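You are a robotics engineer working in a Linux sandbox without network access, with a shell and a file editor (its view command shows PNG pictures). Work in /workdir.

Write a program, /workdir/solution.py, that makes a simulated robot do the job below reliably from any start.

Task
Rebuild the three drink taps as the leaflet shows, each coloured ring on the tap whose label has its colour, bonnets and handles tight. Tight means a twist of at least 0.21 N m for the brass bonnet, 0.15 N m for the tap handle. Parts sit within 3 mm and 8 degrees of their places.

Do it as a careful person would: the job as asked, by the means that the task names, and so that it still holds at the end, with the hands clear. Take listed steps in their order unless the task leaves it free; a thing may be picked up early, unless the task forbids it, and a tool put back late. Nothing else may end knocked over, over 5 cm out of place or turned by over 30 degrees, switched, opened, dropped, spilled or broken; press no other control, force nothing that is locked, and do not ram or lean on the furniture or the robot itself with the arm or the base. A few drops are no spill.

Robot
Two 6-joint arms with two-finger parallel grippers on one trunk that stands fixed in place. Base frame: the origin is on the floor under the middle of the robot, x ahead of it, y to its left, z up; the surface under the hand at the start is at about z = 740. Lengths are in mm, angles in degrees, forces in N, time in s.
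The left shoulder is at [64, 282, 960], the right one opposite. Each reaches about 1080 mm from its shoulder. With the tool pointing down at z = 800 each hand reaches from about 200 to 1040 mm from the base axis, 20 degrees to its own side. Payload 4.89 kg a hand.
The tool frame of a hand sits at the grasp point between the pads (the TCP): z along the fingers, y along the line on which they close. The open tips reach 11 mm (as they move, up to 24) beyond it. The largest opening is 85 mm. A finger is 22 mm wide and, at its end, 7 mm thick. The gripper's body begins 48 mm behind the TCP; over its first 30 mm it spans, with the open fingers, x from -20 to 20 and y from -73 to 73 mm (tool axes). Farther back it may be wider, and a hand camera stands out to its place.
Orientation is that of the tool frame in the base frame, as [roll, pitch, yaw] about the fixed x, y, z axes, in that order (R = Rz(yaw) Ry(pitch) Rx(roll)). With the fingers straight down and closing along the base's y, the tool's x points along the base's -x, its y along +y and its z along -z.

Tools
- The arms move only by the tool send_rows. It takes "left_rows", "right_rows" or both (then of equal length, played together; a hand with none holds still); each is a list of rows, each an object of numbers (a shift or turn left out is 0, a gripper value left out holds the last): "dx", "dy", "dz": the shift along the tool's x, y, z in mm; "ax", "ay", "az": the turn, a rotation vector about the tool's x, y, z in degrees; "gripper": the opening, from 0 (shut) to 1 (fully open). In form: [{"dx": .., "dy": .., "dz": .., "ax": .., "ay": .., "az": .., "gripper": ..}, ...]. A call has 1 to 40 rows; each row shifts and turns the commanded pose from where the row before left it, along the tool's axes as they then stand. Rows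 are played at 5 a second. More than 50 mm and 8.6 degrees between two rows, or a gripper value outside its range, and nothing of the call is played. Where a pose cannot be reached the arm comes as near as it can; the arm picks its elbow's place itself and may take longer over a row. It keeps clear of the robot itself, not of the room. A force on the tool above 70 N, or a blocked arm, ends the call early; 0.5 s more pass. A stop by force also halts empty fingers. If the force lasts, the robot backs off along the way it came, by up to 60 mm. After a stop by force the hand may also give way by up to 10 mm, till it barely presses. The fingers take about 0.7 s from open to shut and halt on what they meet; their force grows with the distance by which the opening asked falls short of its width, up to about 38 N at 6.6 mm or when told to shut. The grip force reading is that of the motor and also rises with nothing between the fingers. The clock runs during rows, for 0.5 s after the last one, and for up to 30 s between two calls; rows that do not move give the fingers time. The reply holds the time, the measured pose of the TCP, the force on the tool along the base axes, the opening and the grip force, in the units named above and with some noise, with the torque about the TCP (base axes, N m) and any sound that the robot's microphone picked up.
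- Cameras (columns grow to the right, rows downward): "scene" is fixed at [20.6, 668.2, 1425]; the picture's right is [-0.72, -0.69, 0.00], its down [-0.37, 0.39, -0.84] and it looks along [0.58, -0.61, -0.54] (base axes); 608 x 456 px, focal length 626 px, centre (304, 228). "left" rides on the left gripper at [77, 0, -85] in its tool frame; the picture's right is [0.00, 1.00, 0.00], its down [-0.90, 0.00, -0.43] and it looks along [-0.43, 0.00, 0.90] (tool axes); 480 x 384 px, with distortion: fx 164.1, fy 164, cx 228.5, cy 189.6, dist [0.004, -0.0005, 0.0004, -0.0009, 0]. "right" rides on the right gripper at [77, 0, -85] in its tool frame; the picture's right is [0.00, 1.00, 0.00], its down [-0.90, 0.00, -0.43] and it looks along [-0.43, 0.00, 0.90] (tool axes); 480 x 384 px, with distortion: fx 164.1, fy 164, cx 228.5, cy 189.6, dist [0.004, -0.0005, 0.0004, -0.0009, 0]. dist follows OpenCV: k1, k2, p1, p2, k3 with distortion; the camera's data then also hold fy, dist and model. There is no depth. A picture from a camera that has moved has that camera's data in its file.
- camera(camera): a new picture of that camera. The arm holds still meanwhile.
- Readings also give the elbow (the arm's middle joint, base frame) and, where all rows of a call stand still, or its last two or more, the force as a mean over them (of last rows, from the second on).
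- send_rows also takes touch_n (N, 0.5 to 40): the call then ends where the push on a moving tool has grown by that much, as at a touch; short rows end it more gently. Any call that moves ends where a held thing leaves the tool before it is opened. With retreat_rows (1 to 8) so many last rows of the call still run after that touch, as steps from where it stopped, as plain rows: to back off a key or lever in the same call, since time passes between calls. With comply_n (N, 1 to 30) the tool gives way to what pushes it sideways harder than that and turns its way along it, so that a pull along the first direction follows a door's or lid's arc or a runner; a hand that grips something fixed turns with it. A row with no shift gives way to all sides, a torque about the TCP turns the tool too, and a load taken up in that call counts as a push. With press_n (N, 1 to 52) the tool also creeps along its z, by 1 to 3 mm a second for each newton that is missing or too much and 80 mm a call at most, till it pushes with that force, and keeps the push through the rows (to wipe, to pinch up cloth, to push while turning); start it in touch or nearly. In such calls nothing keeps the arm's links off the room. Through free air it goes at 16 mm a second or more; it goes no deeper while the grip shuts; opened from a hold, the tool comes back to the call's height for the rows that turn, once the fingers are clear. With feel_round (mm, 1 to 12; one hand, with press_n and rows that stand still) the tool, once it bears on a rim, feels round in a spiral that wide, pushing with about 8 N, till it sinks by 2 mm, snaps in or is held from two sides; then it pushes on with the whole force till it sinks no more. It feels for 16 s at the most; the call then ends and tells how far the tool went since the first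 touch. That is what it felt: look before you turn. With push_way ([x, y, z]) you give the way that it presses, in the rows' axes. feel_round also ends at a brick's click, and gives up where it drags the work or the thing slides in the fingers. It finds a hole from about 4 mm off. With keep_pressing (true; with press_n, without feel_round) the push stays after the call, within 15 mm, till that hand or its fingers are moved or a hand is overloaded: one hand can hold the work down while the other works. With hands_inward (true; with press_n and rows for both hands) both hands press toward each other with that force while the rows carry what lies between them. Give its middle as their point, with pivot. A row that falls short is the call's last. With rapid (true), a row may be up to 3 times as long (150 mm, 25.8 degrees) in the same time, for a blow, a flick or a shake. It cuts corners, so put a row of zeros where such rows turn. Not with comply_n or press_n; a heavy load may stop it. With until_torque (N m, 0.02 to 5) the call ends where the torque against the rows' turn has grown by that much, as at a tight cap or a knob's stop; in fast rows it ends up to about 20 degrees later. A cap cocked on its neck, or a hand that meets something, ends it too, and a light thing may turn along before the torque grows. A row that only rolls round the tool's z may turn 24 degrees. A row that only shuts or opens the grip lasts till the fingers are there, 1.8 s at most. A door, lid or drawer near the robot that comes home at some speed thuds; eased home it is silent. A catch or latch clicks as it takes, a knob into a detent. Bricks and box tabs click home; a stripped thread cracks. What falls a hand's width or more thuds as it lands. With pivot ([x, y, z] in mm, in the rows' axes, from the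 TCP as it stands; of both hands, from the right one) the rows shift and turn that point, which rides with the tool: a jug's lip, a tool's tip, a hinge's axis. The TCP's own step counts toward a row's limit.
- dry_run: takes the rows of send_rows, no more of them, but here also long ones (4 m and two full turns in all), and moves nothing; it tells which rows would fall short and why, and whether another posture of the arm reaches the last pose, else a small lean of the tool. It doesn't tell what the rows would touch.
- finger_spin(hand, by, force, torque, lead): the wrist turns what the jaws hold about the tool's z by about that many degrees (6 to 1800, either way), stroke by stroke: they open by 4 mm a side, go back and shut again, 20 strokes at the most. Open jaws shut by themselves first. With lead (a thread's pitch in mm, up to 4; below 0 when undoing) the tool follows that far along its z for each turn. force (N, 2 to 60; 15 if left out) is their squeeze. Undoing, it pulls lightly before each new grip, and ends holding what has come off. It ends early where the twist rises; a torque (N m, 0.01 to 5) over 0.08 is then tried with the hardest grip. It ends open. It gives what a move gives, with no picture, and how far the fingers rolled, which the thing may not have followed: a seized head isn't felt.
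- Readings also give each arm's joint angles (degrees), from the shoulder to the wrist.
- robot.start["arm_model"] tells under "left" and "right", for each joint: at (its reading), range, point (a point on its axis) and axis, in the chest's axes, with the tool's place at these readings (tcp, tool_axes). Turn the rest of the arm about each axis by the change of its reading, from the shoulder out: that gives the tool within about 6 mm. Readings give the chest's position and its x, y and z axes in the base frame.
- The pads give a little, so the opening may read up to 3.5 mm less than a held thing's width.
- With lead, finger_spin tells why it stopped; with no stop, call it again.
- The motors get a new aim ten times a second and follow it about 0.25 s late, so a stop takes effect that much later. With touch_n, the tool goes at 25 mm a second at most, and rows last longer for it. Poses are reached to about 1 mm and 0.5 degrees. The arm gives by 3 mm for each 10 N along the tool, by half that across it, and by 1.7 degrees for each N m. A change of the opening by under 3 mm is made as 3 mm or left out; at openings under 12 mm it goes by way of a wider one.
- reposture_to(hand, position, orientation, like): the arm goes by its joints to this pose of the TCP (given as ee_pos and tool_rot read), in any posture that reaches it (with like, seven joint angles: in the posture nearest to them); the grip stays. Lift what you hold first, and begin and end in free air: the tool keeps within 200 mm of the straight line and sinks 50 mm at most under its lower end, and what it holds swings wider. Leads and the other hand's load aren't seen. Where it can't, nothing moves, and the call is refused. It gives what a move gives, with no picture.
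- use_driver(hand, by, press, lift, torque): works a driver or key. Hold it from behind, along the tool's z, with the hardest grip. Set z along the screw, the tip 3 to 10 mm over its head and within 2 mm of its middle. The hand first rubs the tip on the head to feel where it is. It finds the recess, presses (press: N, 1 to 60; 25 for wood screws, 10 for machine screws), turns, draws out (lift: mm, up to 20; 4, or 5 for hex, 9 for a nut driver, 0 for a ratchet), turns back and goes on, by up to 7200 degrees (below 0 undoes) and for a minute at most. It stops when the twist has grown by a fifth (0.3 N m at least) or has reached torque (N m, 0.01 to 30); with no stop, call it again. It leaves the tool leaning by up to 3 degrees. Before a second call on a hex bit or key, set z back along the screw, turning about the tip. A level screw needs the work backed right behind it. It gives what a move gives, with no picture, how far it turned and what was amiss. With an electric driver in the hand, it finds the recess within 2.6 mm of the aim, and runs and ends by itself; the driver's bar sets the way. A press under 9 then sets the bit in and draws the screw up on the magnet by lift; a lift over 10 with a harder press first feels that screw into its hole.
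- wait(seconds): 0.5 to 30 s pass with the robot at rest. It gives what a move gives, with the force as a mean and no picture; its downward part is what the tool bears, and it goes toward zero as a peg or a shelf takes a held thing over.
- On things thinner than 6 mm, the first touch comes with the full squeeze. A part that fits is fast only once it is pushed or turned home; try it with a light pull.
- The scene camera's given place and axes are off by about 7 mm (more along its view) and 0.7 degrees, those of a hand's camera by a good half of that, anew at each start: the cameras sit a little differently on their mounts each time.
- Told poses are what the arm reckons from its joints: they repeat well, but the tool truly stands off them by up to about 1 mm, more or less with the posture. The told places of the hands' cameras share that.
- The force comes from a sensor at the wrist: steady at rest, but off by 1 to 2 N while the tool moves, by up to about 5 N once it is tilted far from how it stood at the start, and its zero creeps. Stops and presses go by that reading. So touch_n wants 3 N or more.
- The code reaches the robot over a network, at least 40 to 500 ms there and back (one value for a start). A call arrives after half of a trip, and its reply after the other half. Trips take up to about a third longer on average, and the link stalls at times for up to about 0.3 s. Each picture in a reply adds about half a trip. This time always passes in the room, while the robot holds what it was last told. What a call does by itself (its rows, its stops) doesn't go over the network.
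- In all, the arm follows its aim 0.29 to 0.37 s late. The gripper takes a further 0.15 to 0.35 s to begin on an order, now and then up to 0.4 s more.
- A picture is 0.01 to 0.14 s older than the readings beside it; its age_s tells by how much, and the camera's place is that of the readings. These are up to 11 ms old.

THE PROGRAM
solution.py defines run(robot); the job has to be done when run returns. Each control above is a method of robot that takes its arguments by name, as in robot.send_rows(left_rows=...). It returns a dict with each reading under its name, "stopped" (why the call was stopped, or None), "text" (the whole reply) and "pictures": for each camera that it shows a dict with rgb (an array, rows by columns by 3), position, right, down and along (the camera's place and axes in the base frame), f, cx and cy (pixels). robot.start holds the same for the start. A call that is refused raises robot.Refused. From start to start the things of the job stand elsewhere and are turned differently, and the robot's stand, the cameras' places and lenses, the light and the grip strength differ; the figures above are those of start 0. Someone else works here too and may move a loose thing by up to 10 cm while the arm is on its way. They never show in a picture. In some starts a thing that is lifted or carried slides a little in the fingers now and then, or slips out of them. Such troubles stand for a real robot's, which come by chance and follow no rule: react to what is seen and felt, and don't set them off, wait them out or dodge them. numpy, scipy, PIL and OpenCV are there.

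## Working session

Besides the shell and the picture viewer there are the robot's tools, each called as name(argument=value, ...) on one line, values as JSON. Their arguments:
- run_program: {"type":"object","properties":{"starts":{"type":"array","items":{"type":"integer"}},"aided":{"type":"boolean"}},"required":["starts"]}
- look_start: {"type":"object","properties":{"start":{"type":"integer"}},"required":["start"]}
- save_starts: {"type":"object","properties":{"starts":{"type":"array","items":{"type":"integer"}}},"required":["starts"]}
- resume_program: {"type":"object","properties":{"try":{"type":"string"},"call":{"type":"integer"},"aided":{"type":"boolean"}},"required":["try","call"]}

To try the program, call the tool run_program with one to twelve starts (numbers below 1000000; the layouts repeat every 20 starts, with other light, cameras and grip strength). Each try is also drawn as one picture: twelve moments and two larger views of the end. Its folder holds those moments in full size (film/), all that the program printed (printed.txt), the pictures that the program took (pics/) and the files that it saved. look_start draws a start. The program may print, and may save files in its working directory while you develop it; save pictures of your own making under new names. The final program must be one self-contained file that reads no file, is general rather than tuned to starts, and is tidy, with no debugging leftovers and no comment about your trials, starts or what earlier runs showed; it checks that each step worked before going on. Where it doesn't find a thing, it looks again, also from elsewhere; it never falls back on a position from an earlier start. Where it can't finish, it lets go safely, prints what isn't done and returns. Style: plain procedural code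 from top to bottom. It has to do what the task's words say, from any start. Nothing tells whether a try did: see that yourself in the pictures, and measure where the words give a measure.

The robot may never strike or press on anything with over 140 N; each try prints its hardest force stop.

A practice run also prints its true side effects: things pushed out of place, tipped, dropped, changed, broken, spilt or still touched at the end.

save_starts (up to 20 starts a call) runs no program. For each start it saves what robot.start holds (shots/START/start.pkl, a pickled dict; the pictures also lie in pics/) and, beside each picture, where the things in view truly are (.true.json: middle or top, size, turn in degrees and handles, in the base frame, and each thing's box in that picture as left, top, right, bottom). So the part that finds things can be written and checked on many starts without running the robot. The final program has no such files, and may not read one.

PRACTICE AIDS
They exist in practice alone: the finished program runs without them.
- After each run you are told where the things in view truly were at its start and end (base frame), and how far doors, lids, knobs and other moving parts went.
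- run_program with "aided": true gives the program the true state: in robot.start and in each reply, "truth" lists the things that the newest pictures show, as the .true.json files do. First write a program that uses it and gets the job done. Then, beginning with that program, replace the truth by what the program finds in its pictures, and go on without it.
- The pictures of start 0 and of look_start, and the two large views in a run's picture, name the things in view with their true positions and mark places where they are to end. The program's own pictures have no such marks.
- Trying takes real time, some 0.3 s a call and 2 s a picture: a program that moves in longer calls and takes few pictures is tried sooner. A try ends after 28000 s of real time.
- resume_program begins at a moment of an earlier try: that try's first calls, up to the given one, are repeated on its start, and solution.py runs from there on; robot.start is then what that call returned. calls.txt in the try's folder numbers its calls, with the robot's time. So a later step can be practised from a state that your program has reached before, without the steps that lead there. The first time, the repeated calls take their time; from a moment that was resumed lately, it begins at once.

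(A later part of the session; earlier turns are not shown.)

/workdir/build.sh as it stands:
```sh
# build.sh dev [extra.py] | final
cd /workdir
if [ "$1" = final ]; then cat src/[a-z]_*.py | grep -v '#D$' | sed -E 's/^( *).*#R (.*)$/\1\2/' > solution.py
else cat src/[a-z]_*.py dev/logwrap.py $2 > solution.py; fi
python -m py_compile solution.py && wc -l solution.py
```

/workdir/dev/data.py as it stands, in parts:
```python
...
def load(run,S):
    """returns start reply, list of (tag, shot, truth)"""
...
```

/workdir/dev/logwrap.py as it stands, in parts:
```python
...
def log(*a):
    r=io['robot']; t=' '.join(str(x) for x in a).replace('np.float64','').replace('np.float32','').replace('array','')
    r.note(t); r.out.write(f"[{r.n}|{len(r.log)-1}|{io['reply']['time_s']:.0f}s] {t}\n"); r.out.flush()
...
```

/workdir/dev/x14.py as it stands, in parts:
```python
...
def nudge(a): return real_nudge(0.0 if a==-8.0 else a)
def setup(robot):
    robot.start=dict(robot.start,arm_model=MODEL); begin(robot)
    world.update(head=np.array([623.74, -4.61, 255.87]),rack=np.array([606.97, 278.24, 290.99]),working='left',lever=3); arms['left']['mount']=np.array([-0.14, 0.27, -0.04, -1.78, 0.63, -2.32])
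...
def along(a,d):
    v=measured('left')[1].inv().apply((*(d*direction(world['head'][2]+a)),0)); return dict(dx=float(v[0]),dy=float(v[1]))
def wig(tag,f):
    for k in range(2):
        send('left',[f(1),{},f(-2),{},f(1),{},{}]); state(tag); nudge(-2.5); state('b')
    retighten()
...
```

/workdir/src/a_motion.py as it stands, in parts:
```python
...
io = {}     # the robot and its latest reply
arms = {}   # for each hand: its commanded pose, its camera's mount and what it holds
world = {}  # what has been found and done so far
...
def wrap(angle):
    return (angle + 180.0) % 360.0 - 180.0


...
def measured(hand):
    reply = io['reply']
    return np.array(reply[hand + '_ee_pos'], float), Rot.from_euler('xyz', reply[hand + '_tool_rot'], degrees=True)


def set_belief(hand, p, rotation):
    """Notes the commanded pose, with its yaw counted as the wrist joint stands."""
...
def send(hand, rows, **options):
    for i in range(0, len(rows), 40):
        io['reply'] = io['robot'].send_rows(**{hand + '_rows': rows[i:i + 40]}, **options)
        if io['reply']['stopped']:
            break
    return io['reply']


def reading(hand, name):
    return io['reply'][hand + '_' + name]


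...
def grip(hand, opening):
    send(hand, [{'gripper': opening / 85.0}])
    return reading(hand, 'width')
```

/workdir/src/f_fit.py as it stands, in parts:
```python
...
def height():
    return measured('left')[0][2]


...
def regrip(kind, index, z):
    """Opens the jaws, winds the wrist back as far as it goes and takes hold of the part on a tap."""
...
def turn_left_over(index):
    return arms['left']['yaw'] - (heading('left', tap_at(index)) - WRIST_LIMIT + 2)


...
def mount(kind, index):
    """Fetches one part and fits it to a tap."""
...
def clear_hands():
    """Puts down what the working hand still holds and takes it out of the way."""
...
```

```bash
cd /workdir && cat dev/logwrap.py; for d in runs/04[89]_start526 runs/05[01]_start526; do echo "== $d"; ls $d; done; cat runs/048_start526/printed.txt; cat runs/050_start526/printed.txt; for f in runs/049_start526/*.txt runs/051_start526/*.txt; do echo $f; grep -h " S \|^S " $f | tr '\n' ';' | cut -c1-3000; echo; done; tail -30 dev/t43.py; cat dev/t42.py | head -40
```

```text
import pickle
np.set_printoptions(precision=2,suppress=True,linewidth=250)
class Log:
    def __init__(s,robot):
        s.robot=robot; s.start=robot.start; s.Refused=robot.Refused; s.log=[('start',{},s.pack(robot.start))]; s.truth=robot.start.get('truth'); s.n=0; s.out=open('log.txt','w')
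    def pack(s,r):
        r=dict(r); r.pop('text',None)
        if r.get('pictures'): r['pictures']={k:dict(v,rgb=cv2.imencode('.png',v['rgb'])[1]) for k,v in r['pictures'].items()}
        return r
    def __getattr__(s,n):
        f=getattr(s.robot,n)
        def g(**kw):
            r=f(**kw); s.log.append((n,kw,s.pack(r))); s.n+=1
            if r.get('truth'): s.truth=r['truth']
            for k in r:
                if ('sound' in k or 'hear' in k) and r[k]: log('SOUND',k,r[k])
            return r
        return g
    def note(s,*a): s.log.append(('note',a,{}))
    def save(s):
        pickle.dump(s.log,open('log.pkl','wb')); s.out.close()
def log(*a):
    r=io['robot']; t=' '.join(str(x) for x in a).replace('np.float64','').replace('np.float32','').replace('array','')
    r.note(t); r.out.write(f"[{r.n}|{len(r.log)-1}|{io['reply']['time_s']:.0f}s] {t}\n"); r.out.flush()
real_run=run
def run(robot):
    robot=Log(robot)
    try: (main if 'main' in globals() else real_run)(robot)
    finally:
        log('END'); robot.save()
== runs/048_start526
calls.txt
film
film.png
printed.txt
solution.py
== runs/049_start526
calls.txt
film
film.png
log.pkl
log.txt
pics
printed.txt
solution.py
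== runs/050_start526
calls.txt
film
film.png
log.pkl
log.txt
printed.txt
solution.py
== runs/051_start526
calls.txt
film
film.png
log.pkl
log.txt
pics
printed.txt
solution.py
Traceback (most recent call last):
  File "solution.py", line 1445, in <module>
    MODEL={"left": {"at": [12.02, 12.12, 0.0, 81.98, 94.05, 90.01, 12.06], "range": [[-170.0, 170.0], [-95.0, 112.0], [0.0, 0.0], [2.0, 164.0], [-66.0, 273.0], [-170.0, 170.0], [-175.0, 175.0]], "point": [[60.0, 420.0, 0.0], [31.3, 285.0, 0.0], [31.3, 285.0, 0.0], [145.9, 394.6, 415.5], [528.3, 313.1, 387.5], [501.8, 188.9, 387.5], [599.5, 168.1, 287.4]], "axis": [[0.0, 0.0, -1.0], [0.2083, 0.9781, 0.0], [0.0, 0.0, 0.0], [0.2083, 0.9781, 0.0], [-0.2083, -0.9781, 0.0], [0.9781, -0.2083, -0.001], [0.0009, -0.0004, 1.0]], "slides": [false, false, false, false, false, false, false], "tcp": [599.4, 168.2, 145.3], "tool_axes": [[-1.0, -0.0007, 0.0009], [-0.0007, 1.0, 0.0004], [-0.0009, 0.0004, -1.0]]}, "right": {"at": [-13.02, -3.85, 0.0, 98.4, 94.64, 90.11, -13.12], "range": [[-170.0, 170.0], [-95.0, 112.0], [0.0, 0.0], [2.0, 164.0], [-66.0, 273.0], [-170.0, 170.0], [-175.0, 175.0]], "point": [[60.0, -420.0, 0.0], [91.1, -285.6, 0.0], [91.1, -285.6, 0.0], [33.8, -406.8, 424.0], [414.5, -494.8, 393.0], [443.1, -371.1, 393.0], [540.7, -393.8, 293.1]], "axis": [[0.0, 0.0, 1.0], [0.2253, 0.9743, 0.0], [0.0, 0.0, 0.0], [0.2253, 0.9743, 0.0], [-0.2253, -0.9743, 0.0], [-0.9743, 0.2253, -0.0017], [0.0012, -0.0022, -1.0]], "slides": [false, false, false, false, false, false, false], "tcp": [540.8, -394.1, 151.1], "tool_axes": [[-1.0, -0.0018, -0.0012], [-0.0018, 1.0, -0.0022], [0.0012, -0.0022, -1.0]]}}
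                                                                                                                                                                                                                                                                                                                                                                                                                                                                                                                                                        ^^^^^
NameError: name 'false' is not defined. Did you mean: 'False'?
Traceback (most recent call last):
  File "solution.py", line 1441, in run
    try: (main if 'main' in globals() else real_run)(robot)
         ~~~~~~~~~~~~~~~~~~~~~~~~~~~~~~~~~~~~~~~~~~~^^^^^^^
  File "solution.py", line 1462, in main
    nudge(0.0); state('start')
                ~~~~~^^^^^^^^^
  File "solution.py", line 1451, in state
    log('S',tag,'T',round(reading('left','moment')[2]-0.02,2),'F',np.round(reading('left','contact_force')).astype(int),'lever',round(wrap(2*(g('tap lever')-g('tap head')))/2),'handle-lever',round(wrap(g('tap handle')-g('tap lever'))),'head',g('tap head'))
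                                                                                                                                              ~^^^^^^^^^^^^^
  File "solution.py", line 1450, in <lambda>
    g=lambda n:[x['yaw'] for x in tr if x['name']==n and (n=='tap head' or np.hypot(*(np.array(x['centre'][:2])-at))<6)][0]
               ~~~~~~~~~~~~~~~~~~~~~~~~~~~~~~~~~~~~~~~~~~~~~~~~~~~~~~~~~~~~~~~~~~~~~~~~~~~~~~~~~~~~~~~~~~~~~~~~~~~~~~~~~^^^
IndexError: list index out of range
runs/049_start526/calls.txt

runs/049_start526/log.txt
[3|4|1166s] S 0 tcp 7.5 T 0.09 handle [-55.0] lever [] bonnet [20.0] head [-105.0];[5|7|1168s] S -2.0 tcp 8.8 T -0.26 handle [-54.0] lever [] bonnet [20.0] head [-105.0];[7|10|1170s] S -2.0 tcp 10.9 T -0.24 handle [-52.0] lever [] bonnet [20.0] head [-105.0];[9|13|1172s] S -2.0 tcp 12.7 T -0.24 handle [-50.0] lever [] bonnet [20.0] head [-105.0];[11|16|1174s] S -2.0 tcp 15.0 T -0.26 handle [-48.0] lever [] bonnet [21.0] head [-105.0];[13|19|1175s] S -2.0 tcp 16.7 T -0.26 handle [-46.0] lever [] bonnet [21.0] head [-105.0];[15|22|1177s] S -2.0 tcp 19.0 T -0.23 handle [-44.0] lever [] bonnet [21.0] head [-105.0];[17|25|1179s] S -2.0 tcp 20.7 T -0.21 handle [-42.0] lever [] bonnet [21.0] head [-105.0];[19|28|1181s] S -2.0 tcp 23.0 T -0.2 handle [-40.0] lever [] bonnet [21.0] head [-105.0];[21|31|1183s] S -2.0 tcp 24.8 T -0.18 handle [-38.0] lever [] bonnet [21.0] head [-105.0];[23|34|1185s] S -2.0 tcp 27.1 T -0.18 handle [-36.0] lever [] bonnet [21.0] head [-105.0];[25|37|1187s] S -2.0 tcp 28.9 T -0.15 handle [-34.0] lever [] bonnet [21.0] head [-105.0];[27|40|1189s] S -2.0 tcp 31.1 T -0.16 handle [-32.0] lever [] bonnet [21.0] head [-105.0];[29|43|1190s] S 3.0 tcp 28.4 T 0.16 handle [-35.0] lever [] bonnet [21.0] head [-105.0];[31|46|1192s] S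 3.0 tcp 25.7 T 0.16 handle [-37.0] lever [] bonnet [21.0] head [-105.0];[33|49|1194s] S 3.0 tcp 22.7 T 0.23 handle [-40.0] lever [] bonnet [21.0] head [-105.0];[35|52|1196s] S 3.0 tcp 19.7 T 0.22 handle [-43.0] lever [] bonnet [21.0] head [-105.0];[37|55|1198s] S 3.0 tcp 16.7 T 0.27 handle [-46.0] lever [] bonnet [21.0] head [-105.0];[39|58|1200s] S 3.0 tcp 13.7 T 0.28 handle [-49.0] lever [] bonnet [21.0] head [-105.0];[41|61|1202s] S 3.0 tcp 10.9 T 0.29 handle [-52.0] lever [] bonnet [21.0] head [-105.0];[43|64|1204s] S 3.0 tcp 7.8 T 0.32 handle [-55.0] lever [] bonnet [21.0] head [-105.0];[45|67|1206s] S 3.0 tcp 4.8 T 0.33 handle [-58.0] lever [] bonnet [21.0] head [-105.0];[47|70|1207s] S 3.0 tcp 2.1 T 0.38 handle [-61.0] lever [] bonnet [20.0] head [-105.0];[49|73|1209s] S -3.0 tcp 3.7 T -0.3 handle [-59.0] lever [] bonnet [21.0] head [-105.0];[51|76|1211s] S -3.0 tcp 6.6 T -0.29 handle [-56.0] lever [] bonnet [21.0] head [-105.0];[53|79|1213s] S -3.0 tcp 9.7 T -0.26 handle [-53.0] lever [] bonnet [21.0] head [-105.0];[55|82|1215s] S -3.0 tcp 13.0 T -0.26 handle [-50.0] lever [] bonnet [21.0] head [-105.0];[58|86|1218s] S open tcp 13.1 T -0.01 handle [-50.0] lever [] bonnet [21.0] head [-105.0];

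runs/049_start526/printed.txt

runs/051_start526/calls.txt

runs/051_start526/log.txt
[55|72|1008s] S ==start 0.28/1N/L-9/H54;[56|74|1010s] S lift 0.18/0N/L-10/H55;[57|76|1012s] S b -0.10/1N/L-8/H55;[58|78|1015s] S lift -0.02/1N/L-8/H55;[59|80|1016s] S b -0.04/1N/L-5/H55;[61|83|1019s] S tight 0.43/1N/L-10/H55;[62|85|1022s] S across 0.24/1N/L-10/H54;[63|87|1023s] S b -0.07/1N/L-8/H54;[64|89|1025s] S across 0.01/1N/L-8/H54;[65|91|1027s] S b -0.05/1N/L-6/H55;[67|94|1030s] S tight 0.41/2N/L-10/H54;[68|96|1032s] S front 0.26/1N/L-10/H53;[69|98|1034s] S b -0.06/1N/L-8/H53;[70|100|1036s] S front 0.00/1N/L-8/H53;[71|102|1038s] S b -0.05/1N/L-6/H54;[73|105|1041s] S tight 0.46/1N/L-10/H53;[75|108|1044s] S open 0.00/1N/L-10/H53;[118|166|1141s] S ==start 0.20/1N/L-9/H63;[119|168|1144s] S across 0.12/4N/L-9/H63;[120|170|1145s] S b -0.26/1N/L-8/H63;[121|172|1148s] S across -0.11/1N/L-8/H64;[122|174|1149s] S b -0.21/1N/L-8/H66;[124|177|1152s] S tight 0.32/1N/L-8/H61;[125|179|1154s] S front 0.15/1N/L-9/H62;[126|181|1156s] S b -0.27/1N/L-8/H63;[127|183|1158s] S front -0.10/1N/L-8/H63;[128|185|1160s] S b -0.23/1N/L-8/H65;[129|187|1161s] S tight 0.31/0N/L-8/H63;[130|189|1164s] S lift 0.16/1N/L-8/H63;[131|191|1165s] S b -0.24/0N/L-8/H65;[132|193|1168s] S lift -0.11/0N/L-8/H65;[133|195|1169s] S b -0.25/1N/L-7/H66;[136|199|1174s] S tight 0.34/1N/L-9/H60;[138|202|1177s] S open 0.00/0N/L-9/H60;[181|261|1294s] S ==start 0.27/1N/L-7/H55;[182|263|1296s] S front 0.15/1N/L-7/H55;[183|265|1297s] S b -0.29/1N/L-6/H56;[184|267|1300s] S front -0.09/1N/L-6/H56;[185|269|1301s] S b -0.26/1N/L-5/H57;[186|271|1303s] S tight 0.35/1N/L-6/H56;[187|273|1305s] S lift 0.17/1N/L-6/H56;[188|275|1306s] S b -0.26/1N/L-5/H57;[189|277|1309s] S lift -0.15/1N/L-5/H57;[190|279|1310s] S b -0.22/1N/L-4/H58;[191|281|1312s] S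 tight 0.36/1N/L-4/H56;[192|283|1314s] S across 0.20/1N/L-4/H56;[193|285|1316s] S b -0.19/1N/L-3/H57;[194|287|1318s] S across -0.03/1N/L-3/H57;[195|289|1320s] S b -0.21/1N/L-2/H58;[198|293|1324s] S tight 0.33/1N/L-2/H50;[200|296|1327s] S open -0.01/1N/L-2/H50;

runs/051_start526/printed.txt

import pickle,numpy as np
np.set_printoptions(suppress=True,linewidth=200,precision=2)
cases=pickle.load(open('twist.pkl','rb'))
w=lambda a:(a+90)%180-90
for name,sel in (('free',lambda c:c['back'][1]>=-0.08),('stuck',lambda c:c['back'][1]<-0.13)):
    cs=[c for c in cases if sel(c) and np.isfinite(c['up'][:,2]).all()]
    print(name,len(cs),'H at end',np.percentile([w(c['up'][-1,3]) for c in cs],[0,10,50,90,100]),'nudges',np.percentile([len(c['up'])-1 for c in cs],[0,50,100]))
    for c in cs[:13]:
        print('  ',c['run'][-3:],' '.join('%.2f@%d/%d'%(u[1],w(u[3]),u[2]) for u in c['up'][-8:]),'| %.2f@%d/%d'%(c['back'][1],w(c['back'][3]),c['back'][2]))
# lever twist against tightening torque, over the turn back, and with time after letting go
import pickle,glob,numpy as np
np.set_printoptions(suppress=True,linewidth=200,precision=1)
w=lambda a:(a+90)%180-90
cases=[]
for p in sorted(glob.glob('/workdir/runs/03[3-7]*/log.pkl')+glob.glob('/workdir/runs/04[56]*/log.pkl')):
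    calls=[(n,kw,r) for n,kw,r in pickle.load(open(p,'rb'))[1:] if n=='send_rows']
    for i,(n,kw,r) in enumerate(calls):
        if kw.get('left_rows')!=[{'az':-8.0},{},{}] or not r.get('truth'): continue
        at=np.array(r['left_ee_pos'][:2])
        def st(k):
            tr=calls[k][2].get('truth') or []
            g=lambda n:[t['yaw'] for t in tr if t['name']==n and (n=='tap head' or np.hypot(*(np.array(t['centre'][:2])-at))<8)]
            h,l,d=g('tap head'),g('tap lever'),g('tap handle')
            return (calls[k][2]['time_s']-r['time_s'],calls[k][2]['left_moment'][2],w(l[0]-h[0]) if h and l else np.nan,d[0]-l[0] if d and l else np.nan)
        j=i-1
        while calls[j][1].get('left_rows')==[{'az':4.0},{},{}]: j-=1
        cases.append(dict(run=p[14:26],pre=np.array([st(k) for k in range(j-12,j)]),up=np.array([st(k) for k in range(j,i)]),back=st(i),after=np.array([st(k) for k in range(i+1,len(calls))])))
pickle.dump(cases,open('twist.pkl','wb'))
U=np.vstack([c['up'][1:] for c in cases]); U=U[np.isfinite(U[:,2])]
for lo,hi in ((-1,.1),(.1,.16),(.16,.2),(.2,.24),(.24,.28),(.28,.32),(.32,.36),(.36,1)):
    m=(U[:,1]>lo)&(U[:,1]<=hi); print('torque',lo,hi,m.sum(),'twist',np.percentile(U[m,2],[0,10,50,90,100]))
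P=lambda a:np.nanpercentile(a,[0,10,50,90,100])
print('earlier strokes',P([c['pre'][-1,2] for c in cases]),'at the stop',P([c['up'][0,2] for c in cases]),'before back',P([c['up'][-1,2] for c in cases]),'after back',P([c['back'][2] for c in cases]))
print('handle undone by',P([(c['back'][3]-c['up'][-1,3]+180)%360-180 for c in cases]))
for name,sel in (('stuck',lambda c:c['back'][1]<-0.1),('free',lambda c:c['back'][1]>=-0.1)):
    A=np.vstack([c['after'] for c in cases if sel(c)]); A=A[np.isfinite(A[:,2])]
    for lo,hi in ((0,4),(4,12),(12,25),(25,45),(45,80),(80,130),(130,300)):
        m=(A[:,0]>lo)&(A[:,0]<=hi)
        if m.any(): print(name,lo,hi,m.sum(),np.percentile(A[m,2],[0,10,50,90,100]))
```

```bash
cd /workdir && ls shots | head -30; python - <<'E'
import json,glob
f=sorted(glob.glob('shots/*/pics/*scene.true.json'))[0]
j=json.load(open(f))
t=j if isinstance(j,list) else j.get('things',j)
seen=set()
for x in t:
    if x['name'] not in seen:
        seen.add(x['name']); print(x)
E
```

```text
0
1
10
11
12
13
14
15
16
17
18
19
2
3
4
5
6
7
8
9
{'name': 'tap head', 'centre': [653.0, 103.0, 796.0], 'size': [290.0, 160.0, 112.0], 'yaw': -86.0, 'tilt': 0, 'foot_top_z': [740.0, 852.0], 'box': [160, 201, 342, 360]}
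{'name': 'tap lever', 'centre': [584.0, 330.0, 777.0], 'size': [13.0, 13.0, 64.0], 'yaw': -81.0, 'tilt': 0, 'foot_top_z': [745.0, 808.0], 'box': [167, 351, 177, 379]}
{'name': 'nylon bush', 'centre': [580.0, -323.0, 744.0], 'size': [21.0, 20.0, 8.0], 'yaw': -110.0, 'tilt': 0, 'foot_top_z': [740.0, 748.0], 'box': [424, 213, 434, 221]}
{'name': 'blue ring', 'centre': [441.0, 145.0, 747.0], 'size': [24.0, 23.0, 14.0], 'yaw': 56.0, 'tilt': 0, 'foot_top_z': [740.0, 754.0], 'box': [323, 358, 340, 376]}
{'name': 'red ring', 'centre': [688.0, -85.0, 747.0], 'size': [24.0, 23.0, 14.0], 'yaw': -43.0, 'tilt': 0, 'foot_top_z': [740.0, 754.0], 'box': [308, 235, 321, 247]}
{'name': 'yellow ring', 'centre': [598.0, -109.0, 747.0], 'size': [24.0, 23.0, 14.0], 'yaw': 36.0, 'tilt': 0, 'foot_top_z': [740.0, 754.0], 'box': [351, 248, 364, 261]}
{'name': 'brass bonnet', 'centre': [529.0, -66.0, 750.0], 'size': [31.0, 31.0, 21.0], 'yaw': -173.0, 'tilt': 0, 'foot_top_z': [740.0, 761.0], 'box': [363, 269, 382, 288]}
{'name': 'tap handle', 'centre': [575.0, 389.0, 810.0], 'size': [29.0, 29.0, 92.0], 'yaw': 99.0, 'tilt': 0, 'foot_top_z': [764.0, 856.0], 'box': [122, 348, 149, 407]}
```

```bash
cd /workdir/dev && timeout 500 python t42.py; python t43.py | cut -c1-220
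```

```text
torque -1 0.1 99 twist [-8. -7. -5. -3.  9.]
torque 0.1 0.16 91 twist [-9. -8. -6. -4. -3.]
torque 0.16 0.2 108 twist [-11.  -8.  -6.  -4.  -2.]
torque 0.2 0.24 84 twist [-9. -9. -7. -4. -2.]
torque 0.24 0.28 87 twist [-11.   -9.   -7.   -4.6  -2. ]
torque 0.28 0.32 86 twist [-10.  -9.  -7.  -5.  -2.]
torque 0.32 0.36 52 twist [-11.   -9.9  -7.   -5.   -2. ]
torque 0.36 1 25 twist [-10.  -9.  -8.  -6.  -4.]
earlier strokes [-8. -7. -6. -4. -2.] at the stop [-9. -7. -6. -3. 10.] before back [-11. -10.  -7.  -5.  -2.] after back [-10.  -9.  -5.  -1.   3.]
handle undone by [-1.  0.  6.  7.  8.]
stuck 0 4 167 [-10.  -9.  -6.  -4.  -1.]
stuck 4 12 181 [-10.  -9.  -6.  -4.  -1.]
stuck 12 25 243 [-10.  -9.  -6.  -4.  -3.]
stuck 25 45 278 [-10.  -9.  -6.  -4.  -2.]
stuck 45 80 442 [-9. -8. -5. -3. -2.]
stuck 80 130 848 [-10.  -8.  -5.  -2.  -1.]
stuck 130 300 766 [-8. -8. -4. -1.  1.]
free 0 4 73 [-4. -3. -1.  2.  3.]
free 4 12 86 [-4. -3. -1.  2.  3.]
free 12 25 127 [-4. -2. -1.  2.  3.]
free 25 45 136 [-4. -3. -1.  2.  4.]
free 45 80 219 [-5. -4. -1.  3.  4.]
free 80 130 432 [-6. -5. -1.  4.  4.]
free 130 300 376 [-11.  -9.  -3.   4.   5.]
free 26 H at end [41. 47. 50. 57. 62.] nudges [ 3.  7. 10.]
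   215 0.17@71/-6 0.20@67/-6 0.19@64/-7 0.24@60/-7 0.26@57/-8 0.30@53/-8 0.30@49/-8 0.37@46/-9 | -0.03@46/-2
   216 -0.21@57/-8 0.21@54/-8 0.21@51/-9 0.24@47/-9 0.32@44/-10 | -0.04@44/-3
   218 -0.10@87/-6 0.13@83/-6 0.17@79/-6 0.18@76/-7 0.23@72/-7 0.24@69/-7 0.31@64/-7 0.37@62/-8 | 0.00@61/0
   218 0.12@79/-4 0.15@75/-4 0.18@71/-4 0.19@67/-4 0.21@63/-4 0.22@59/-4 0.26@56/-5 0.36@52/-5 | 0.02@53/2
   220 -0.14@72/-4 0.16@69/-4 0.18@65/-4 0.22@62/-5 0.23@58/-5 0.30@54/-5 0.33@50/-5 | -0.04@51/2
   222 -0.15@73/-7 0.16@69/-7 0.18@66/-7 0.22@62/-7 0.23@59/-8 0.27@55/-8 0.29@51/-8 0.36@48/-9 | -0.05@49/-3
   224 -0.13@72/-4 0.14@68/-4 0.21@64/-4 0.21@60/-4 0.26@56/-4 0.32@53/-5 0.34@49/-5 | -0.01@49/3
   226 -0.05@60/-4 0.18@60/-7 0.37@58/-9 0.42@54/-9 | -0.03@54/-2
   226 -0.11@50/10 -0.04@50/9 0.04@50/5 0.03@50/1 0.07@50/-3 0.26@51/-7 0.43@48/-8 | -0.03@48/-1
   226 -0.17@74/-5 0.18@72/-6 0.19@68/-6 0.24@65/-7 0.21@62/-8 0.28@59/-9 0.29@57/-10 0.34@53/-10 | -0.01@53/-3
   229 -0.08@59/-3 0.12@58/-6 0.26@56/-8 0.32@53/-8 | -0.04@53/-1
   229 0.13@80/-4 0.13@76/-4 0.16@73/-5 0.19@70/-6 0.23@68/-7 0.25@64/-7 0.28@61/-8 0.33@58/-9 | -0.05@57/-1
   214 0.12@85/-7 0.14@81/-7 0.17@78/-8 0.19@74/-8 0.24@70/-8 0.25@67/-9 0.30@63/-9 0.32@59/-9 | -0.04@59/-2
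stuck 57 H at end [39.  45.6 51.  58.4 63. ] nudges [ 2.  7. 34.]
   215 0.12@69/-6 0.13@66/-7 0.14@62/-7 0.19@58/-7 0.27@54/-7 0.27@51/-7 0.29@47/-7 0.35@43/-7 | -0.22@50/-7
   215 -0.11@85/-7 0.18@82/-7 0.16@78/-7 0.20@75/-8 0.22@71/-8 0.26@67/-8 0.31@64/-9 0.34@61/-9 | -0.20@68/-9
   216 -0.29@58/-4 0.32@55/-4 0.35@51/-4 | -0.22@57/-3
   216 0.17@70/-5 0.19@66/-5 0.21@62/-5 0.20@58/-5 0.24@54/-5 0.28@51/-6 0.28@47/-6 0.32@43/-6 | -0.19@49/-5
   217 -0.25@60/-5 0.31@58/-5 0.33@55/-6 | -0.19@61/-5
   217 0.14@77/-4 0.13@74/-4 0.16@70/-4 0.21@67/-5 0.18@63/-5 0.23@60/-6 0.26@56/-6 0.31@52/-6 | -0.20@59/-6
   217 -0.06@65/-1 0.09@65/-4 0.22@62/-5 0.26@59/-6 0.30@55/-6 0.29@51/-6 0.35@48/-6 | -0.23@54/-6
   218 0.14@76/-7 0.18@72/-7 0.20@68/-7 0.22@65/-8 0.27@61/-8 0.28@58/-9 0.33@54/-9 0.39@50/-9 | -0.17@57/-9
   219 -0.20@57/-6 0.30@55/-6 0.33@52/-6 | -0.18@58/-6
   219 -0.15@74/-7 0.15@72/-8 0.23@68/-8 0.19@64/-8 0.24@61/-9 0.28@57/-9 0.32@53/-9 0.39@50/-9 | -0.23@55/-8
   220 -0.18@70/-4 0.19@67/-4 0.20@63/-4 0.28@59/-4 0.31@55/-4 | -0.17@63/-4
   220 -0.16@72/-7 0.17@68/-6 0.20@65/-7 0.25@61/-7 0.30@57/-7 0.33@53/-7 0.38@49/-7 | -0.23@55/-6
   221 -0.15@72/-6 0.15@70/-7 0.17@66/-7 0.20@62/-7 0.25@59/-8 0.32@55/-8 0.32@51/-8 0.38@48/-9 | -0.21@54/-8
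```

```bash
cd /workdir/dev && cat > t44.py <<'E'
# lever twist by phase, with the bonnet's last torque and the turn-back torque of the handle
import pickle,glob,numpy as np
np.set_printoptions(suppress=True,linewidth=200,precision=1)
w=lambda a:(a+90)%180-90
rows=[]
for p in sorted(glob.glob('/workdir/runs/03[3-7]*/log.pkl')+glob.glob('/workdir/runs/04[56]*/log.pkl')):
    calls=[(n,kw,r) for n,kw,r in pickle.load(open(p,'rb'))[1:] if n!='note' and r.get('truth')]
    if not any(kw.get('left_rows')==[{'az':-8.0},{},{}] for n,kw,r in calls): continue
    taps=[{} for _ in range(3)]
    head=None
    for n,kw,r in calls:
        tr=r['truth']
        h=[t for t in tr if t['name']=='tap head']
        if h: head=h[0]
        if head is None: continue
        lv=[t for t in tr if t['name']=='tap lever' and abs(t['centre'][2]-861)<2.5 and np.hypot(*(np.array(t['centre'][:2])-head['centre'][:2]))<110]
        a=np.radians(head['yaw']); ex=np.array([np.cos(a),np.sin(a)])
        idx=lambda c:int(round(np.dot(np.array(c[:2])-head['centre'][:2],ex)/90))+1
        tcp=r.get('left_ee_pos')
        for l in lv:
            i=idx(l['centre']); T=taps[i]
            on=lambda name,z:any(name in t['name'] and np.hypot(*(np.array(t['centre'][:2])-l['centre'][:2]))<5 and abs(t['centre'][2]-z)<4 for t in tr)
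            ph=T.get('ph',0)
            if on('bush',856): ph=max(ph,1)
            if on('bonnet',856): ph=max(ph,2)
            if on('ring',872): ph=max(ph,3)
            if on('handle',935) or on('handle',928): ph=max(ph,4)
            T['ph']=ph; T.setdefault(ph,[]).append((w(l['yaw']-head['yaw']),l['tilt'],l['centre'][2]))
        if n=='send_rows' and np.hypot(*(np.array(tcp[:2])-head['centre'][:2]))<110:
            i=idx(tcp); T=taps[min(max(i,0),2)]
            if kw.get('left_rows')==[{'az':4.0},{},{}]: T['bt' if tcp[2]<900 else 'ht']=r['left_moment'][2]
            if kw.get('left_rows')==[{'az':-8.0},{},{}]: T['back']=r['left_moment'][2]
    for i,T in enumerate(taps):
        if 'back' in T:
            rows.append([int(p[23:26]),i]+[T[k][-1][0] if k in T else np.nan for k in range(5)]+[T.get('bt',np.nan),T.get('ht',np.nan),T['back']]+[T[k][-1][1] if k in T else np.nan for k in (3,4)]+[T[k][-1][2] if k in T else np.nan for k in (3,4)])
R=np.array(rows); pickle.dump(R,open('phase.pkl','wb'))
for r in R: print('%d %d | lever %3.0f bush %3.0f bonnet %3.0f ring %3.0f handle %3.0f | bt %.2f ht %.2f back %.2f | tilt %.0f %.0f z %.0f %.0f'%tuple(r))
E
timeout 560 python t44.py
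```

```text
215 0 | lever   1 bush   1 bonnet   0 ring  -1 handle  -6 | bt 0.55 ht 0.35 back -0.22 | tilt 1 0 z 860 861
215 1 | lever   0 bush   0 bonnet   0 ring   0 handle  -2 | bt 0.51 ht 0.37 back -0.03 | tilt 2 0 z 860 861
215 2 | lever  -5 bush  -5 bonnet  -5 ring  -4 handle  -8 | bt 0.40 ht 0.34 back -0.20 | tilt 2 0 z 860 861
216 0 | lever   0 bush   0 bonnet   0 ring   0 handle  -2 | bt 0.55 ht 0.35 back -0.22 | tilt 1 0 z 860 861
216 1 | lever   0 bush   0 bonnet   0 ring   1 handle  -4 | bt 0.52 ht 0.32 back -0.04 | tilt 2 0 z 860 861
216 2 | lever   0 bush   0 bonnet   0 ring  -1 handle  -5 | bt 0.46 ht 0.32 back -0.19 | tilt 1 0 z 860 861
217 0 | lever   0 bush   1 bonnet   1 ring   1 handle  -2 | bt 0.48 ht 0.33 back -0.19 | tilt 1 0 z 861 861
217 1 | lever   0 bush   0 bonnet  -1 ring  -1 handle  -5 | bt 0.38 ht 0.31 back -0.20 | tilt 1 0 z 860 861
217 2 | lever   1 bush   1 bonnet   0 ring   0 handle  -6 | bt 0.47 ht 0.35 back -0.23 | tilt 1 0 z 861 861
218 0 | lever   0 bush   0 bonnet   0 ring   0 handle  -3 | bt 0.44 ht 0.37 back 0.00 | tilt 1 0 z 860 861
218 1 | lever   1 bush   1 bonnet   1 ring   1 handle  -8 | bt 0.43 ht 0.39 back -0.17 | tilt 1 0 z 860 861
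218 2 | lever   0 bush   0 bonnet   0 ring  -1 handle   2 | bt 0.39 ht 0.36 back 0.02 | tilt 1 0 z 860 861
219 0 | lever  -1 bush   0 bonnet  -1 ring  -1 handle  -4 | bt 0.49 ht 0.33 back -0.18 | tilt 2 0 z 860 861
219 1 | lever   0 bush   0 bonnet   0 ring  -1 handle  -3 | bt 0.56 ht 0.35 back -0.13 | tilt 1 0 z 860 861
219 2 | lever  -5 bush  -5 bonnet  -5 ring  -5 handle  -8 | bt 0.49 ht 0.39 back -0.23 | tilt 2 0 z 860 861
220 0 | lever   0 bush   0 bonnet   0 ring  -1 handle  -2 | bt 0.47 ht 0.31 back -0.17 | tilt 2 0 z 860 861
220 1 | lever  -1 bush   0 bonnet  -1 ring  -2 handle   3 | bt 0.55 ht 0.33 back -0.04 | tilt 1 0 z 860 861
220 2 | lever   0 bush   0 bonnet  -2 ring  -3 handle  -6 | bt 0.39 ht 0.38 back -0.23 | tilt 1 0 z 860 861
221 0 | lever   0 bush   0 bonnet   0 ring   0 handle  -7 | bt 0.47 ht 0.38 back -0.21 | tilt 1 0 z 860 861
221 1 | lever   0 bush   0 bonnet   0 ring  -1 handle  -2 | bt 0.38 ht 0.36 back -0.19 | tilt 1 0 z 860 861
221 2 | lever   0 bush   0 bonnet   0 ring   0 handle  -8 | bt 0.51 ht 0.34 back -0.17 | tilt 1 0 z 860 861
222 0 | lever   6 bush   5 bonnet   5 ring   5 handle  -8 | bt 0.48 ht 0.33 back -0.21 | tilt 1 0 z 860 861
222 1 | lever   5 bush   5 bonnet   5 ring   4 handle  -1 | bt 0.39 ht 0.36 back -0.24 | tilt 1 0 z 860 861
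222 2 | lever   6 bush   5 bonnet   4 ring   4 handle  -3 | bt 0.47 ht 0.36 back -0.05 | tilt 1 0 z 860 861
223 0 | lever   0 bush  -1 bonnet  -1 ring   0 handle  -6 | bt 0.40 ht 0.32 back -0.18 | tilt 1 0 z 860 861
223 1 | lever   1 bush   1 bonnet   1 ring   0 handle  -3 | bt 0.41 ht 0.32 back -0.17 | tilt 2 0 z 860 861
223 2 | lever   4 bush   3 bonnet   3 ring   2 handle  -5 | bt 0.47 ht 0.31 back -0.20 | tilt 1 0 z 860 861
224 0 | lever   0 bush   0 bonnet   0 ring   0 handle  -7 | bt 0.42 ht 0.34 back -0.20 | tilt 1 0 z 860 861
224 1 | lever   0 bush   0 bonnet   0 ring   0 handle   4 | bt 0.61 ht 0.34 back -0.01 | tilt 1 0 z 860 861
224 2 | lever   0 bush   0 bonnet   0 ring   0 handle  -8 | bt 0.41 ht 0.37 back -0.13 | tilt 1 0 z 860 861
225 0 | lever   1 bush   1 bonnet   0 ring   0 handle nan | bt 0.39 ht 0.38 back 0.00 | tilt 1 nan z 860 nan
225 1 | lever   0 bush   0 bonnet   0 ring   0 handle  -7 | bt 0.38 ht 0.36 back -0.19 | tilt 1 0 z 860 861
225 2 | lever   0 bush   1 bonnet   0 ring   2 handle nan | bt 0.43 ht 0.41 back 0.00 | tilt 1 nan z 860 nan
226 0 | lever   0 bush   0 bonnet   0 ring   0 handle  -7 | bt 0.45 ht 0.42 back -0.03 | tilt 2 0 z 860 861
226 1 | lever   0 bush   0 bonnet  -1 ring  -1 handle   1 | bt 0.44 ht 0.43 back -0.03 | tilt 1 0 z 860 861
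226 2 | lever   0 bush  -2 bonnet  -2 ring  -1 handle  -3 | bt 0.47 ht 0.34 back -0.01 | tilt 2 0 z 860 861
229 0 | lever   0 bush   0 bonnet  -1 ring  -1 handle  -8 | bt 0.47 ht 0.32 back -0.04 | tilt 1 0 z 860 861
229 1 | lever   0 bush   0 bonnet   0 ring   0 handle  -9 | bt 0.39 ht 0.33 back -0.05 | tilt 1 0 z 860 861
229 2 | lever   0 bush   0 bonnet   0 ring   0 handle -10 | bt 0.43 ht 0.36 back -0.28 | tilt 1 0 z 860 861
214 0 | lever  -6 bush  -5 bonnet  -5 ring  -5 handle  -7 | bt 0.51 ht 0.32 back -0.04 | tilt 2 0 z 860 861
214 1 | lever   5 bush   4 bonnet   4 ring   4 handle  -7 | bt 0.55 ht 0.39 back -0.22 | tilt 1 0 z 860 861
214 2 | lever   5 bush   4 bonnet   4 ring   5 handle -10 | bt 0.41 ht 0.35 back -0.22 | tilt 1 0 z 860 861
227 0 | lever   0 bush   0 bonnet   0 ring   0 handle  -2 | bt 0.40 ht 0.37 back -0.21 | tilt 1 0 z 860 861
227 1 | lever   0 bush   0 bonnet   0 ring  -1 handle  -5 | bt 0.41 ht 0.43 back -0.19 | tilt 1 0 z 860 861
227 2 | lever   0 bush  -1 bonnet   0 ring  -1 handle -10 | bt 0.50 ht 0.36 back -0.18 | tilt 1 0 z 860 861
228 0 | lever   0 bush   0 bonnet   0 ring   0 handle   4 | bt 0.42 ht 0.34 back -0.03 | tilt 1 0 z 860 861
228 1 | lever   0 bush   0 bonnet   0 ring   0 handle  -1 | bt 0.43 ht 0.32 back -0.01 | tilt 1 0 z 860 861
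228 2 | lever   0 bush   0 bonnet   0 ring   0 handle  -6 | bt 0.40 ht 0.35 back -0.21 | tilt 1 0 z 860 861
230 0 | lever   0 bush   0 bonnet  -2 ring  -2 handle   0 | bt 0.43 ht 0.34 back -0.03 | tilt 1 0 z 860 861
230 1 | lever   0 bush   0 bonnet   0 ring   1 handle  -8 | bt 0.43 ht 0.34 back -0.22 | tilt 1 0 z 860 861
230 2 | lever   0 bush   0 bonnet   0 ring   0 handle  -7 | bt 0.44 ht 0.35 back -0.23 | tilt 1 0 z 860 861
231 0 | lever   0 bush   0 bonnet  -1 ring  -1 handle  -5 | bt 0.41 ht 0.37 back -0.15 | tilt 1 0 z 860 861
231 1 | lever   0 bush   0 bonnet   0 ring   0 handle  -6 | bt 0.55 ht 0.40 back -0.20 | tilt 1 0 z 860 861
231 2 | lever   0 bush   0 bonnet   0 ring   0 handle  -3 | bt 0.41 ht 0.37 back -0.13 | tilt 1 0 z 860 861
232 0 | lever   0 bush   1 bonnet   1 ring   1 handle  -8 | bt 0.67 ht 0.38 back -0.22 | tilt 1 0 z 860 861
232 1 | lever   0 bush  -2 bonnet  -2 ring  -1 handle  -1 | bt 0.70 ht 0.33 back -0.24 | tilt 1 0 z 860 861
232 2 | lever   0 bush  -1 bonnet  -1 ring  -1 handle  -5 | bt 0.63 ht 0.33 back -0.20 | tilt 1 0 z 860 861
233 0 | lever   5 bush   5 bonnet   4 ring   4 handle  -2 | bt 0.48 ht 0.34 back -0.17 | tilt 1 0 z 860 861
233 1 | lever  -5 bush  -4 bonnet  -5 ring  -5 handle  -5 | bt 0.39 ht 0.37 back -0.03 | tilt 1 0 z 860 861
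233 2 | lever   0 bush   0 bonnet  -1 ring  -1 handle  -4 | bt 0.46 ht 0.36 back -0.01 | tilt 2 0 z 861 861
234 0 | lever   0 bush   1 bonnet   0 ring   0 handle   0 | bt 0.41 ht 0.29 back -0.22 | tilt 1 0 z 860 861
234 1 | lever   0 bush   0 bonnet   0 ring   0 handle  -8 | bt 0.61 ht 0.31 back -0.23 | tilt 1 0 z 860 861
234 2 | lever   0 bush   0 bonnet  -1 ring  -2 handle  -6 | bt 0.36 ht 0.30 back -0.27 | tilt 1 0 z 860 861
247 0 | lever  -1 bush  -1 bonnet   0 ring   0 handle  -1 | bt 0.49 ht 0.36 back -0.18 | tilt 2 0 z 860 861
247 1 | lever  -1 bush   0 bonnet  -1 ring  -1 handle   2 | bt 0.47 ht 0.35 back -0.01 | tilt 1 0 z 860 861
247 2 | lever   0 bush   1 bonnet   0 ring  -1 handle  -5 | bt 0.42 ht 0.33 back -0.19 | tilt 2 0 z 860 861
248 0 | lever   5 bush   4 bonnet   4 ring   4 handle  -2 | bt 0.62 ht 0.37 back -0.04 | tilt 1 0 z 860 861
248 1 | lever   5 bush   4 bonnet   4 ring   4 handle  -8 | bt 0.42 ht 0.35 back -0.17 | tilt 1 0 z 860 861
248 2 | lever   1 bush   1 bonnet   1 ring   1 handle  -1 | bt 0.47 ht 0.35 back -0.20 | tilt 1 0 z 860 861
253 0 | lever   0 bush   0 bonnet   0 ring   0 handle nan | bt 0.45 ht 0.36 back -0.02 | tilt 1 nan z 860 nan
253 1 | lever   0 bush   0 bonnet   0 ring   0 handle nan | bt 0.44 ht 0.34 back -0.17 | tilt 1 nan z 860 nan
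253 2 | lever   1 bush   1 bonnet   0 ring   1 handle  -3 | bt 0.51 ht 0.35 back -0.02 | tilt 1 0 z 860 861
254 0 | lever   0 bush   0 bonnet   0 ring   0 handle   1 | bt 0.60 ht 0.36 back -0.20 | tilt 2 0 z 860 861
254 1 | lever   0 bush   0 bonnet   0 ring   0 handle  -4 | bt 0.53 ht 0.32 back -0.04 | tilt 1 0 z 860 861
254 2 | lever   0 bush   0 bonnet   0 ring  -1 handle  -6 | bt 0.38 ht 0.31 back -0.19 | tilt 1 0 z 860 861
304 0 | lever   0 bush   0 bonnet   0 ring   0 handle  -4 | bt 0.52 ht 0.36 back -0.18 | tilt 1 0 z 860 861
304 1 | lever   1 bush   1 bonnet   1 ring   1 handle  -3 | bt 0.56 ht 0.38 back -0.22 | tilt 1 0 z 860 861
304 2 | lever   0 bush   0 bonnet   0 ring   0 handle nan | bt 0.55 ht 0.35 back -0.21 | tilt 1 nan z 860 nan
309 0 | lever   5 bush   5 bonnet   5 ring   5 handle  -2 | bt 0.38 ht 0.32 back -0.03 | tilt 2 0 z 861 861
309 1 | lever   3 bush   1 bonnet   1 ring   2 handle   2 | bt 0.44 ht 0.33 back -0.04 | tilt 2 0 z 860 861
309 2 | lever   1 bush   0 bonnet   0 ring  -1 handle  -6 | bt 0.44 ht 0.32 back -0.21 | tilt 1 0 z 860 861
311 0 | lever   0 bush   0 bonnet   0 ring  -1 handle nan | bt 0.48 ht 0.34 back -0.16 | tilt 1 nan z 860 nan
311 1 | lever   0 bush   0 bonnet   0 ring  -1 handle  -5 | bt 0.46 ht 0.34 back -0.16 | tilt 1 0 z 860 861
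311 2 | lever   0 bush   0 bonnet   3 ring   2 handle  -5 | bt 0.42 ht 0.37 back -0.18 | tilt 2 0 z 860 861
517 0 | lever   0 bush  -3 bonnet  -4 ring  -3 handle  -6 | bt 0.48 ht 0.36 back -0.20 | tilt 1 0 z 860 861
517 1 | lever   0 bush  -1 bonnet  -1 ring  -1 handle  -5 | bt 0.41 ht 0.35 back -0.04 | tilt 2 0 z 860 861
517 2 | lever   1 bush  -2 bonnet  -3 ring  -3 handle  -5 | bt 0.49 ht 0.37 back -0.23 | tilt 1 0 z 860 861
517 0 | lever   0 bush   0 bonnet  -1 ring  -1 handle  -4 | bt 0.49 ht 0.38 back -0.20 | tilt 1 0 z 860 861
517 1 | lever   0 bush  -1 bonnet  -1 ring   0 handle  -2 | bt 0.39 ht 0.35 back -0.19 | tilt 1 0 z 860 861
517 2 | lever   1 bush   0 bonnet  -6 ring  -6 handle  -2 | bt 0.48 ht 0.37 back -0.03 | tilt 1 0 z 860 861
526 0 | lever   0 bush  -1 bonnet   0 ring   0 handle  -4 | bt 0.49 ht 0.42 back -0.11 | tilt 1 0 z 860 861
526 1 | lever   0 bush  -3 bonnet  -2 ring  -2 handle  -7 | bt 0.52 ht 0.36 back -0.22 | tilt 2 0 z 860 861
526 2 | lever   0 bush   0 bonnet   0 ring   0 handle  -7 | bt 0.54 ht 0.36 back -0.15 | tilt 2 0 z 860 861
```

```bash
cd /workdir && python - <<'E'
src=open('dev/x14.py').read()
head=src[:src.index('def wig(')]
body='''
def brief():
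    tr=io['reply']['truth']; at=measured('left')[0][:2]
    g=lambda n,k='yaw':([x[k] for x in tr if x['name']==n and (n=='tap head' or np.hypot(*(np.array(x['centre'][:2])-at))<12)]+[np.nan])[0]
    return '%.2f/L%.0f/H%.0f'%(reading('left','moment')[2]-world['zero'],wrap(2*(g('tap lever')-g('tap head')))/2,wrap(g('tap handle')-g('tap lever')))
def retighten(to=0.3):
    for _ in range(40):
        if nudge(3.0)>to: break
    return brief()
def neg(r): return {k:-v for k,v in r.items()}
def trial(tag,row):
    out=[retighten()]
    if row: send('left',[row,{},{}]); out.append('F%s M%s'%(np.round(reading('left','contact_force')),np.round(reading('left','moment'),2)))
    total=0
    for k in range(3):
        send('left',[dict(az=-3.0),{},{}]); out.append(brief()); total+=3
    if row:
        v=Rot.from_euler('z',total,degrees=True).apply([-row.get(k,0.0) for k in ('dx','dy','dz')])
        send('left',[dict(zip(('dx','dy','dz'),map(float,v))),{},{}]); out.append(brief())
    set_belief('left',arms['left']['p'],measured('left')[1])
    log('S',tag,' '.join(out))
real_screw=screw_down
def screw_down(kind,index):
    ok=real_screw(kind,index); log('S ==start',brief(),'M',np.round(reading('left','moment'),2),'left over',round(turn_left_over(index)))
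    if turn_left_over(index)<60: regrip(kind,index,height())
    trial('plain',None)
    trial('press',dict(dz=7.0))
    trial('pull',dict(dz=-6.0))
    trial('front',along(90,3.0))
    trial('across',along(0,3.0))
    out=[retighten()]
    for k in range(8): nudge(-8.0); out.append(brief())
    for k in range(10):
        t=nudge(8.0); out.append(brief())
        if t>0.3: break
    log('S loosen',' '.join(out))
    grip('left',48); nudge(0.0); log('S open',brief())
    return ok
def main(robot):
    setup(robot)
    for index in range(3): mount('handle',index)
    clear_hands()
'''
open('dev/x15.py','w').write(head+body)
E
sh build.sh dev dev/x15.py
```

```text
1502 solution.py
```

resume_program(try="046_start526", call=466, aided=true)

```text
start 526: the program ran to its end; ended at 1443 s after 285 calls; force stops 0; side effects: none; picture: runs/052_start526/film.png
truly, at the start (base frame, mm): tap head middle [647.0, -12.0, 796.0], turned -103.0 degrees; tap lever middle [562.0, 229.0, 777.0], turned -69.0 degrees; nylon bush middle [735.0, -216.0, 744.0], turned 95.0 degrees; blue ring middle [471.0, -267.0, 747.0], turned 113.0 degrees; tap lever middle [618.0, 250.0, 777.0], turned -69.0 degrees; nylon bush middle [389.0, -158.0, 744.0], turned -107.0 degrees; red ring middle [480.0, -72.0, 747.0], turned 61.0 degrees; tap lever middle [674.0, 272.0, 777.0], turned -69.0 degrees; nylon bush middle [451.0, -149.0, 744.0], turned 68.0 degrees; yellow ring middle [369.0, -99.0, 747.0], turned -131.0 degrees; brass bonnet middle [648.0, -307.0, 750.0], turned 37.0 degrees; tap handle middle [541.0, 285.0, 810.0], turned 111.0 degrees; brass bonnet middle [665.0, -396.0, 750.0], turned 110.0 degrees; tap handle middle [597.0, 306.0, 810.0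], turned 111.0 degrees; brass bonnet middle [557.0, -296.0, 750.0], turned -68.0 degrees; tap handle middle [653.0, 328.0, 810.0], turned 111.0 degrees
truly, at the end (base frame, mm): tap head middle [641.0, -8.0, 796.0], turned -105.0 degrees; blue ring middle [646.0, 84.0, 872.0], turned 111.0 degrees; red ring middle [622.0, -2.0, 872.0], turned 59.0 degrees; tap lever middle [598.0, -89.0, 861.0], turned -108.0 degrees; yellow ring middle [599.0, -89.0, 872.0], turned -130.0 degrees; brass bonnet middle [622.0, -3.0, 854.0], turned 20.0 degrees; tap handle middle [646.0, 84.0, 925.0], turned -57.0 degrees; brass bonnet middle [598.0, -89.0, 854.0], turned 107.0 degrees; tap handle middle [622.0, -2.0, 925.0], turned -58.0 degrees; brass bonnet middle [646.0, 84.0, 854.0], turned -74.0 degrees; tap handle middle [598.0, -89.0, 925.0], turned -64.0 degrees; catch cup middle [515.0, 560.0, 769.0], turned -90.0 degrees; thumb nut middle [515.0, 640.0, 747.0], turned 90.0 degrees; ring burr middle [590.0, 705.0, 754.0], turned -90.0 degrees
```

```bash
cd /workdir && cp v/solution_047.py solution.py; grep " S " runs/052_start526/log.txt
```

```text
[46|63|994s] S ==start 0.25/L-9/H56 M [ 0.02 -0.07  0.26] left over 323
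[50|68|1001s] S plain 0.46/L-9/H53 -0.08/L-7/H53 -0.04/L-4/H53 -0.04/L-1/H53
[58|77|1013s] S press 0.39/L-9/H53 F[-3.  2. 14.] M[-0.01  0.07  0.27] -0.15/L-7/H53 -0.07/L-4/H53 -0.06/L-1/H53 -0.04/L-1/H53
[66|86|1025s] S pull 0.37/L-9/H53 F[  0.  -1. -16.] M[ 0.07 -0.13  0.21] -0.05/L-8/H53 -0.05/L-5/H53 -0.05/L-2/H53 -0.02/L-2/H53
[74|95|1037s] S front 0.34/L-10/H53 F[-7.  2.  0.] M[-0.23  0.06  0.21] -0.06/L-8/H53 0.00/L-4/H53 -0.02/L-2/H53 -0.03/L-2/H53
[82|104|1049s] S across 0.33/L-10/H53 F[-3.  6.  0.] M[-0.14  0.05  0.23] -0.06/L-8/H53 -0.05/L-4/H53 -0.05/L-2/H53 0.01/L-2/H53
[95|118|1069s] S loosen 0.42/L-10/H53 0.32/L-10/H52 0.23/L-10/H52 0.18/L-10/H52 0.15/L-10/H52 0.14/L-10/H52 0.13/L-10/H52 0.13/L-10/H52 0.10/L-10/H52 0.49/L-10/H48
[97|121|1073s] S open -0.01/L-10/H48
[138|178|1173s] S ==start 0.22/L-8/H59 M [ 0.01 -0.03  0.24] left over 23
[145|186|1187s] S plain 0.36/L-9/H58 -0.25/L-9/H60 -0.25/L-8/H62 -0.24/L-8/H64
[152|194|1198s] S press 0.35/L-8/H60 F[-6. -0. 14.] M[-0.03 -0.06  0.22] -0.25/L-8/H62 -0.23/L-8/H65 -0.24/L-7/H65 -0.15/L-7/H65
[158|201|1207s] S pull 0.31/L-7/H63 F[ -4.  -5. -11.] M[ 0.03 -0.24  0.18] -0.21/L-7/H65 -0.15/L-7/H66 -0.18/L-7/H66 -0.07/L-7/H66
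[165|209|1218s] S front 0.36/L-8/H62 F[-10.  -3.   4.] M[-0.08  0.1   0.2 ] -0.15/L-8/H65 -0.24/L-8/H67 -0.16/L-7/H67 -0.09/L-7/H67
[174|219|1232s] S across 0.39/L-9/H59 F[-6. -0.  2.] M[ 0.05 -0.08  0.23] -0.23/L-9/H61 -0.23/L-9/H64 -0.21/L-8/H65 -0.05/L-8/H66
[185|231|1248s] S loosen 0.31/L-9/H62 0.19/L-9/H61 0.14/L-9/H61 0.09/L-9/H61 0.08/L-9/H61 0.06/L-9/H61 0.05/L-9/H61 0.04/L-9/H61 0.05/L-9/H61 0.38/L-10/H55
[187|234|1252s] S open 0.01/L-10/H55
[230|292|1352s] S ==start 0.23/L-2/H53 M [ 0.   -0.02  0.25] left over 21
[237|300|1367s] S plain 0.35/L-2/H51 -0.24/L-1/H52 -0.21/L-1/H55 -0.19/L0/H57
[244|308|1377s] S press 0.32/L-1/H53 F[-3.  2. 14.] M[-0.04  0.01  0.23] -0.26/L-1/H55 -0.23/L0/H57 -0.19/L0/H59 -0.09/L0/H59
[252|317|1390s] S pull 0.30/L-1/H53 F[ -0.   1. -16.] M[-0.04 -0.02  0.16] -0.23/L-1/H54 -0.20/L-1/H57 -0.13/L0/H58 -0.04/L0/H58
[260|326|1402s] S front 0.31/L-2/H53 F[-6.  3. -0.] M[-0.06 -0.01  0.2 ] -0.20/L-1/H54 -0.21/L-1/H57 -0.15/L-1/H59 -0.10/L0/H58
[268|335|1414s] S across 0.30/L-2/H53 F[2. 6. 1.] M[-0.01 -0.05  0.18] -0.19/L-1/H54 -0.21/L-1/H57 -0.16/L-1/H59 -0.13/L0/H58
[281|349|1434s] S loosen 0.35/L-2/H50 0.24/L-2/H50 0.17/L-2/H50 0.12/L-2/H50 0.10/L-2/H50 0.09/L-2/H50 0.08/L-2/H50 0.09/L-2/H50 0.07/L-2/H50 0.44/L-3/H44
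[283|352|1437s] S open 0.02/L-3/H44
```

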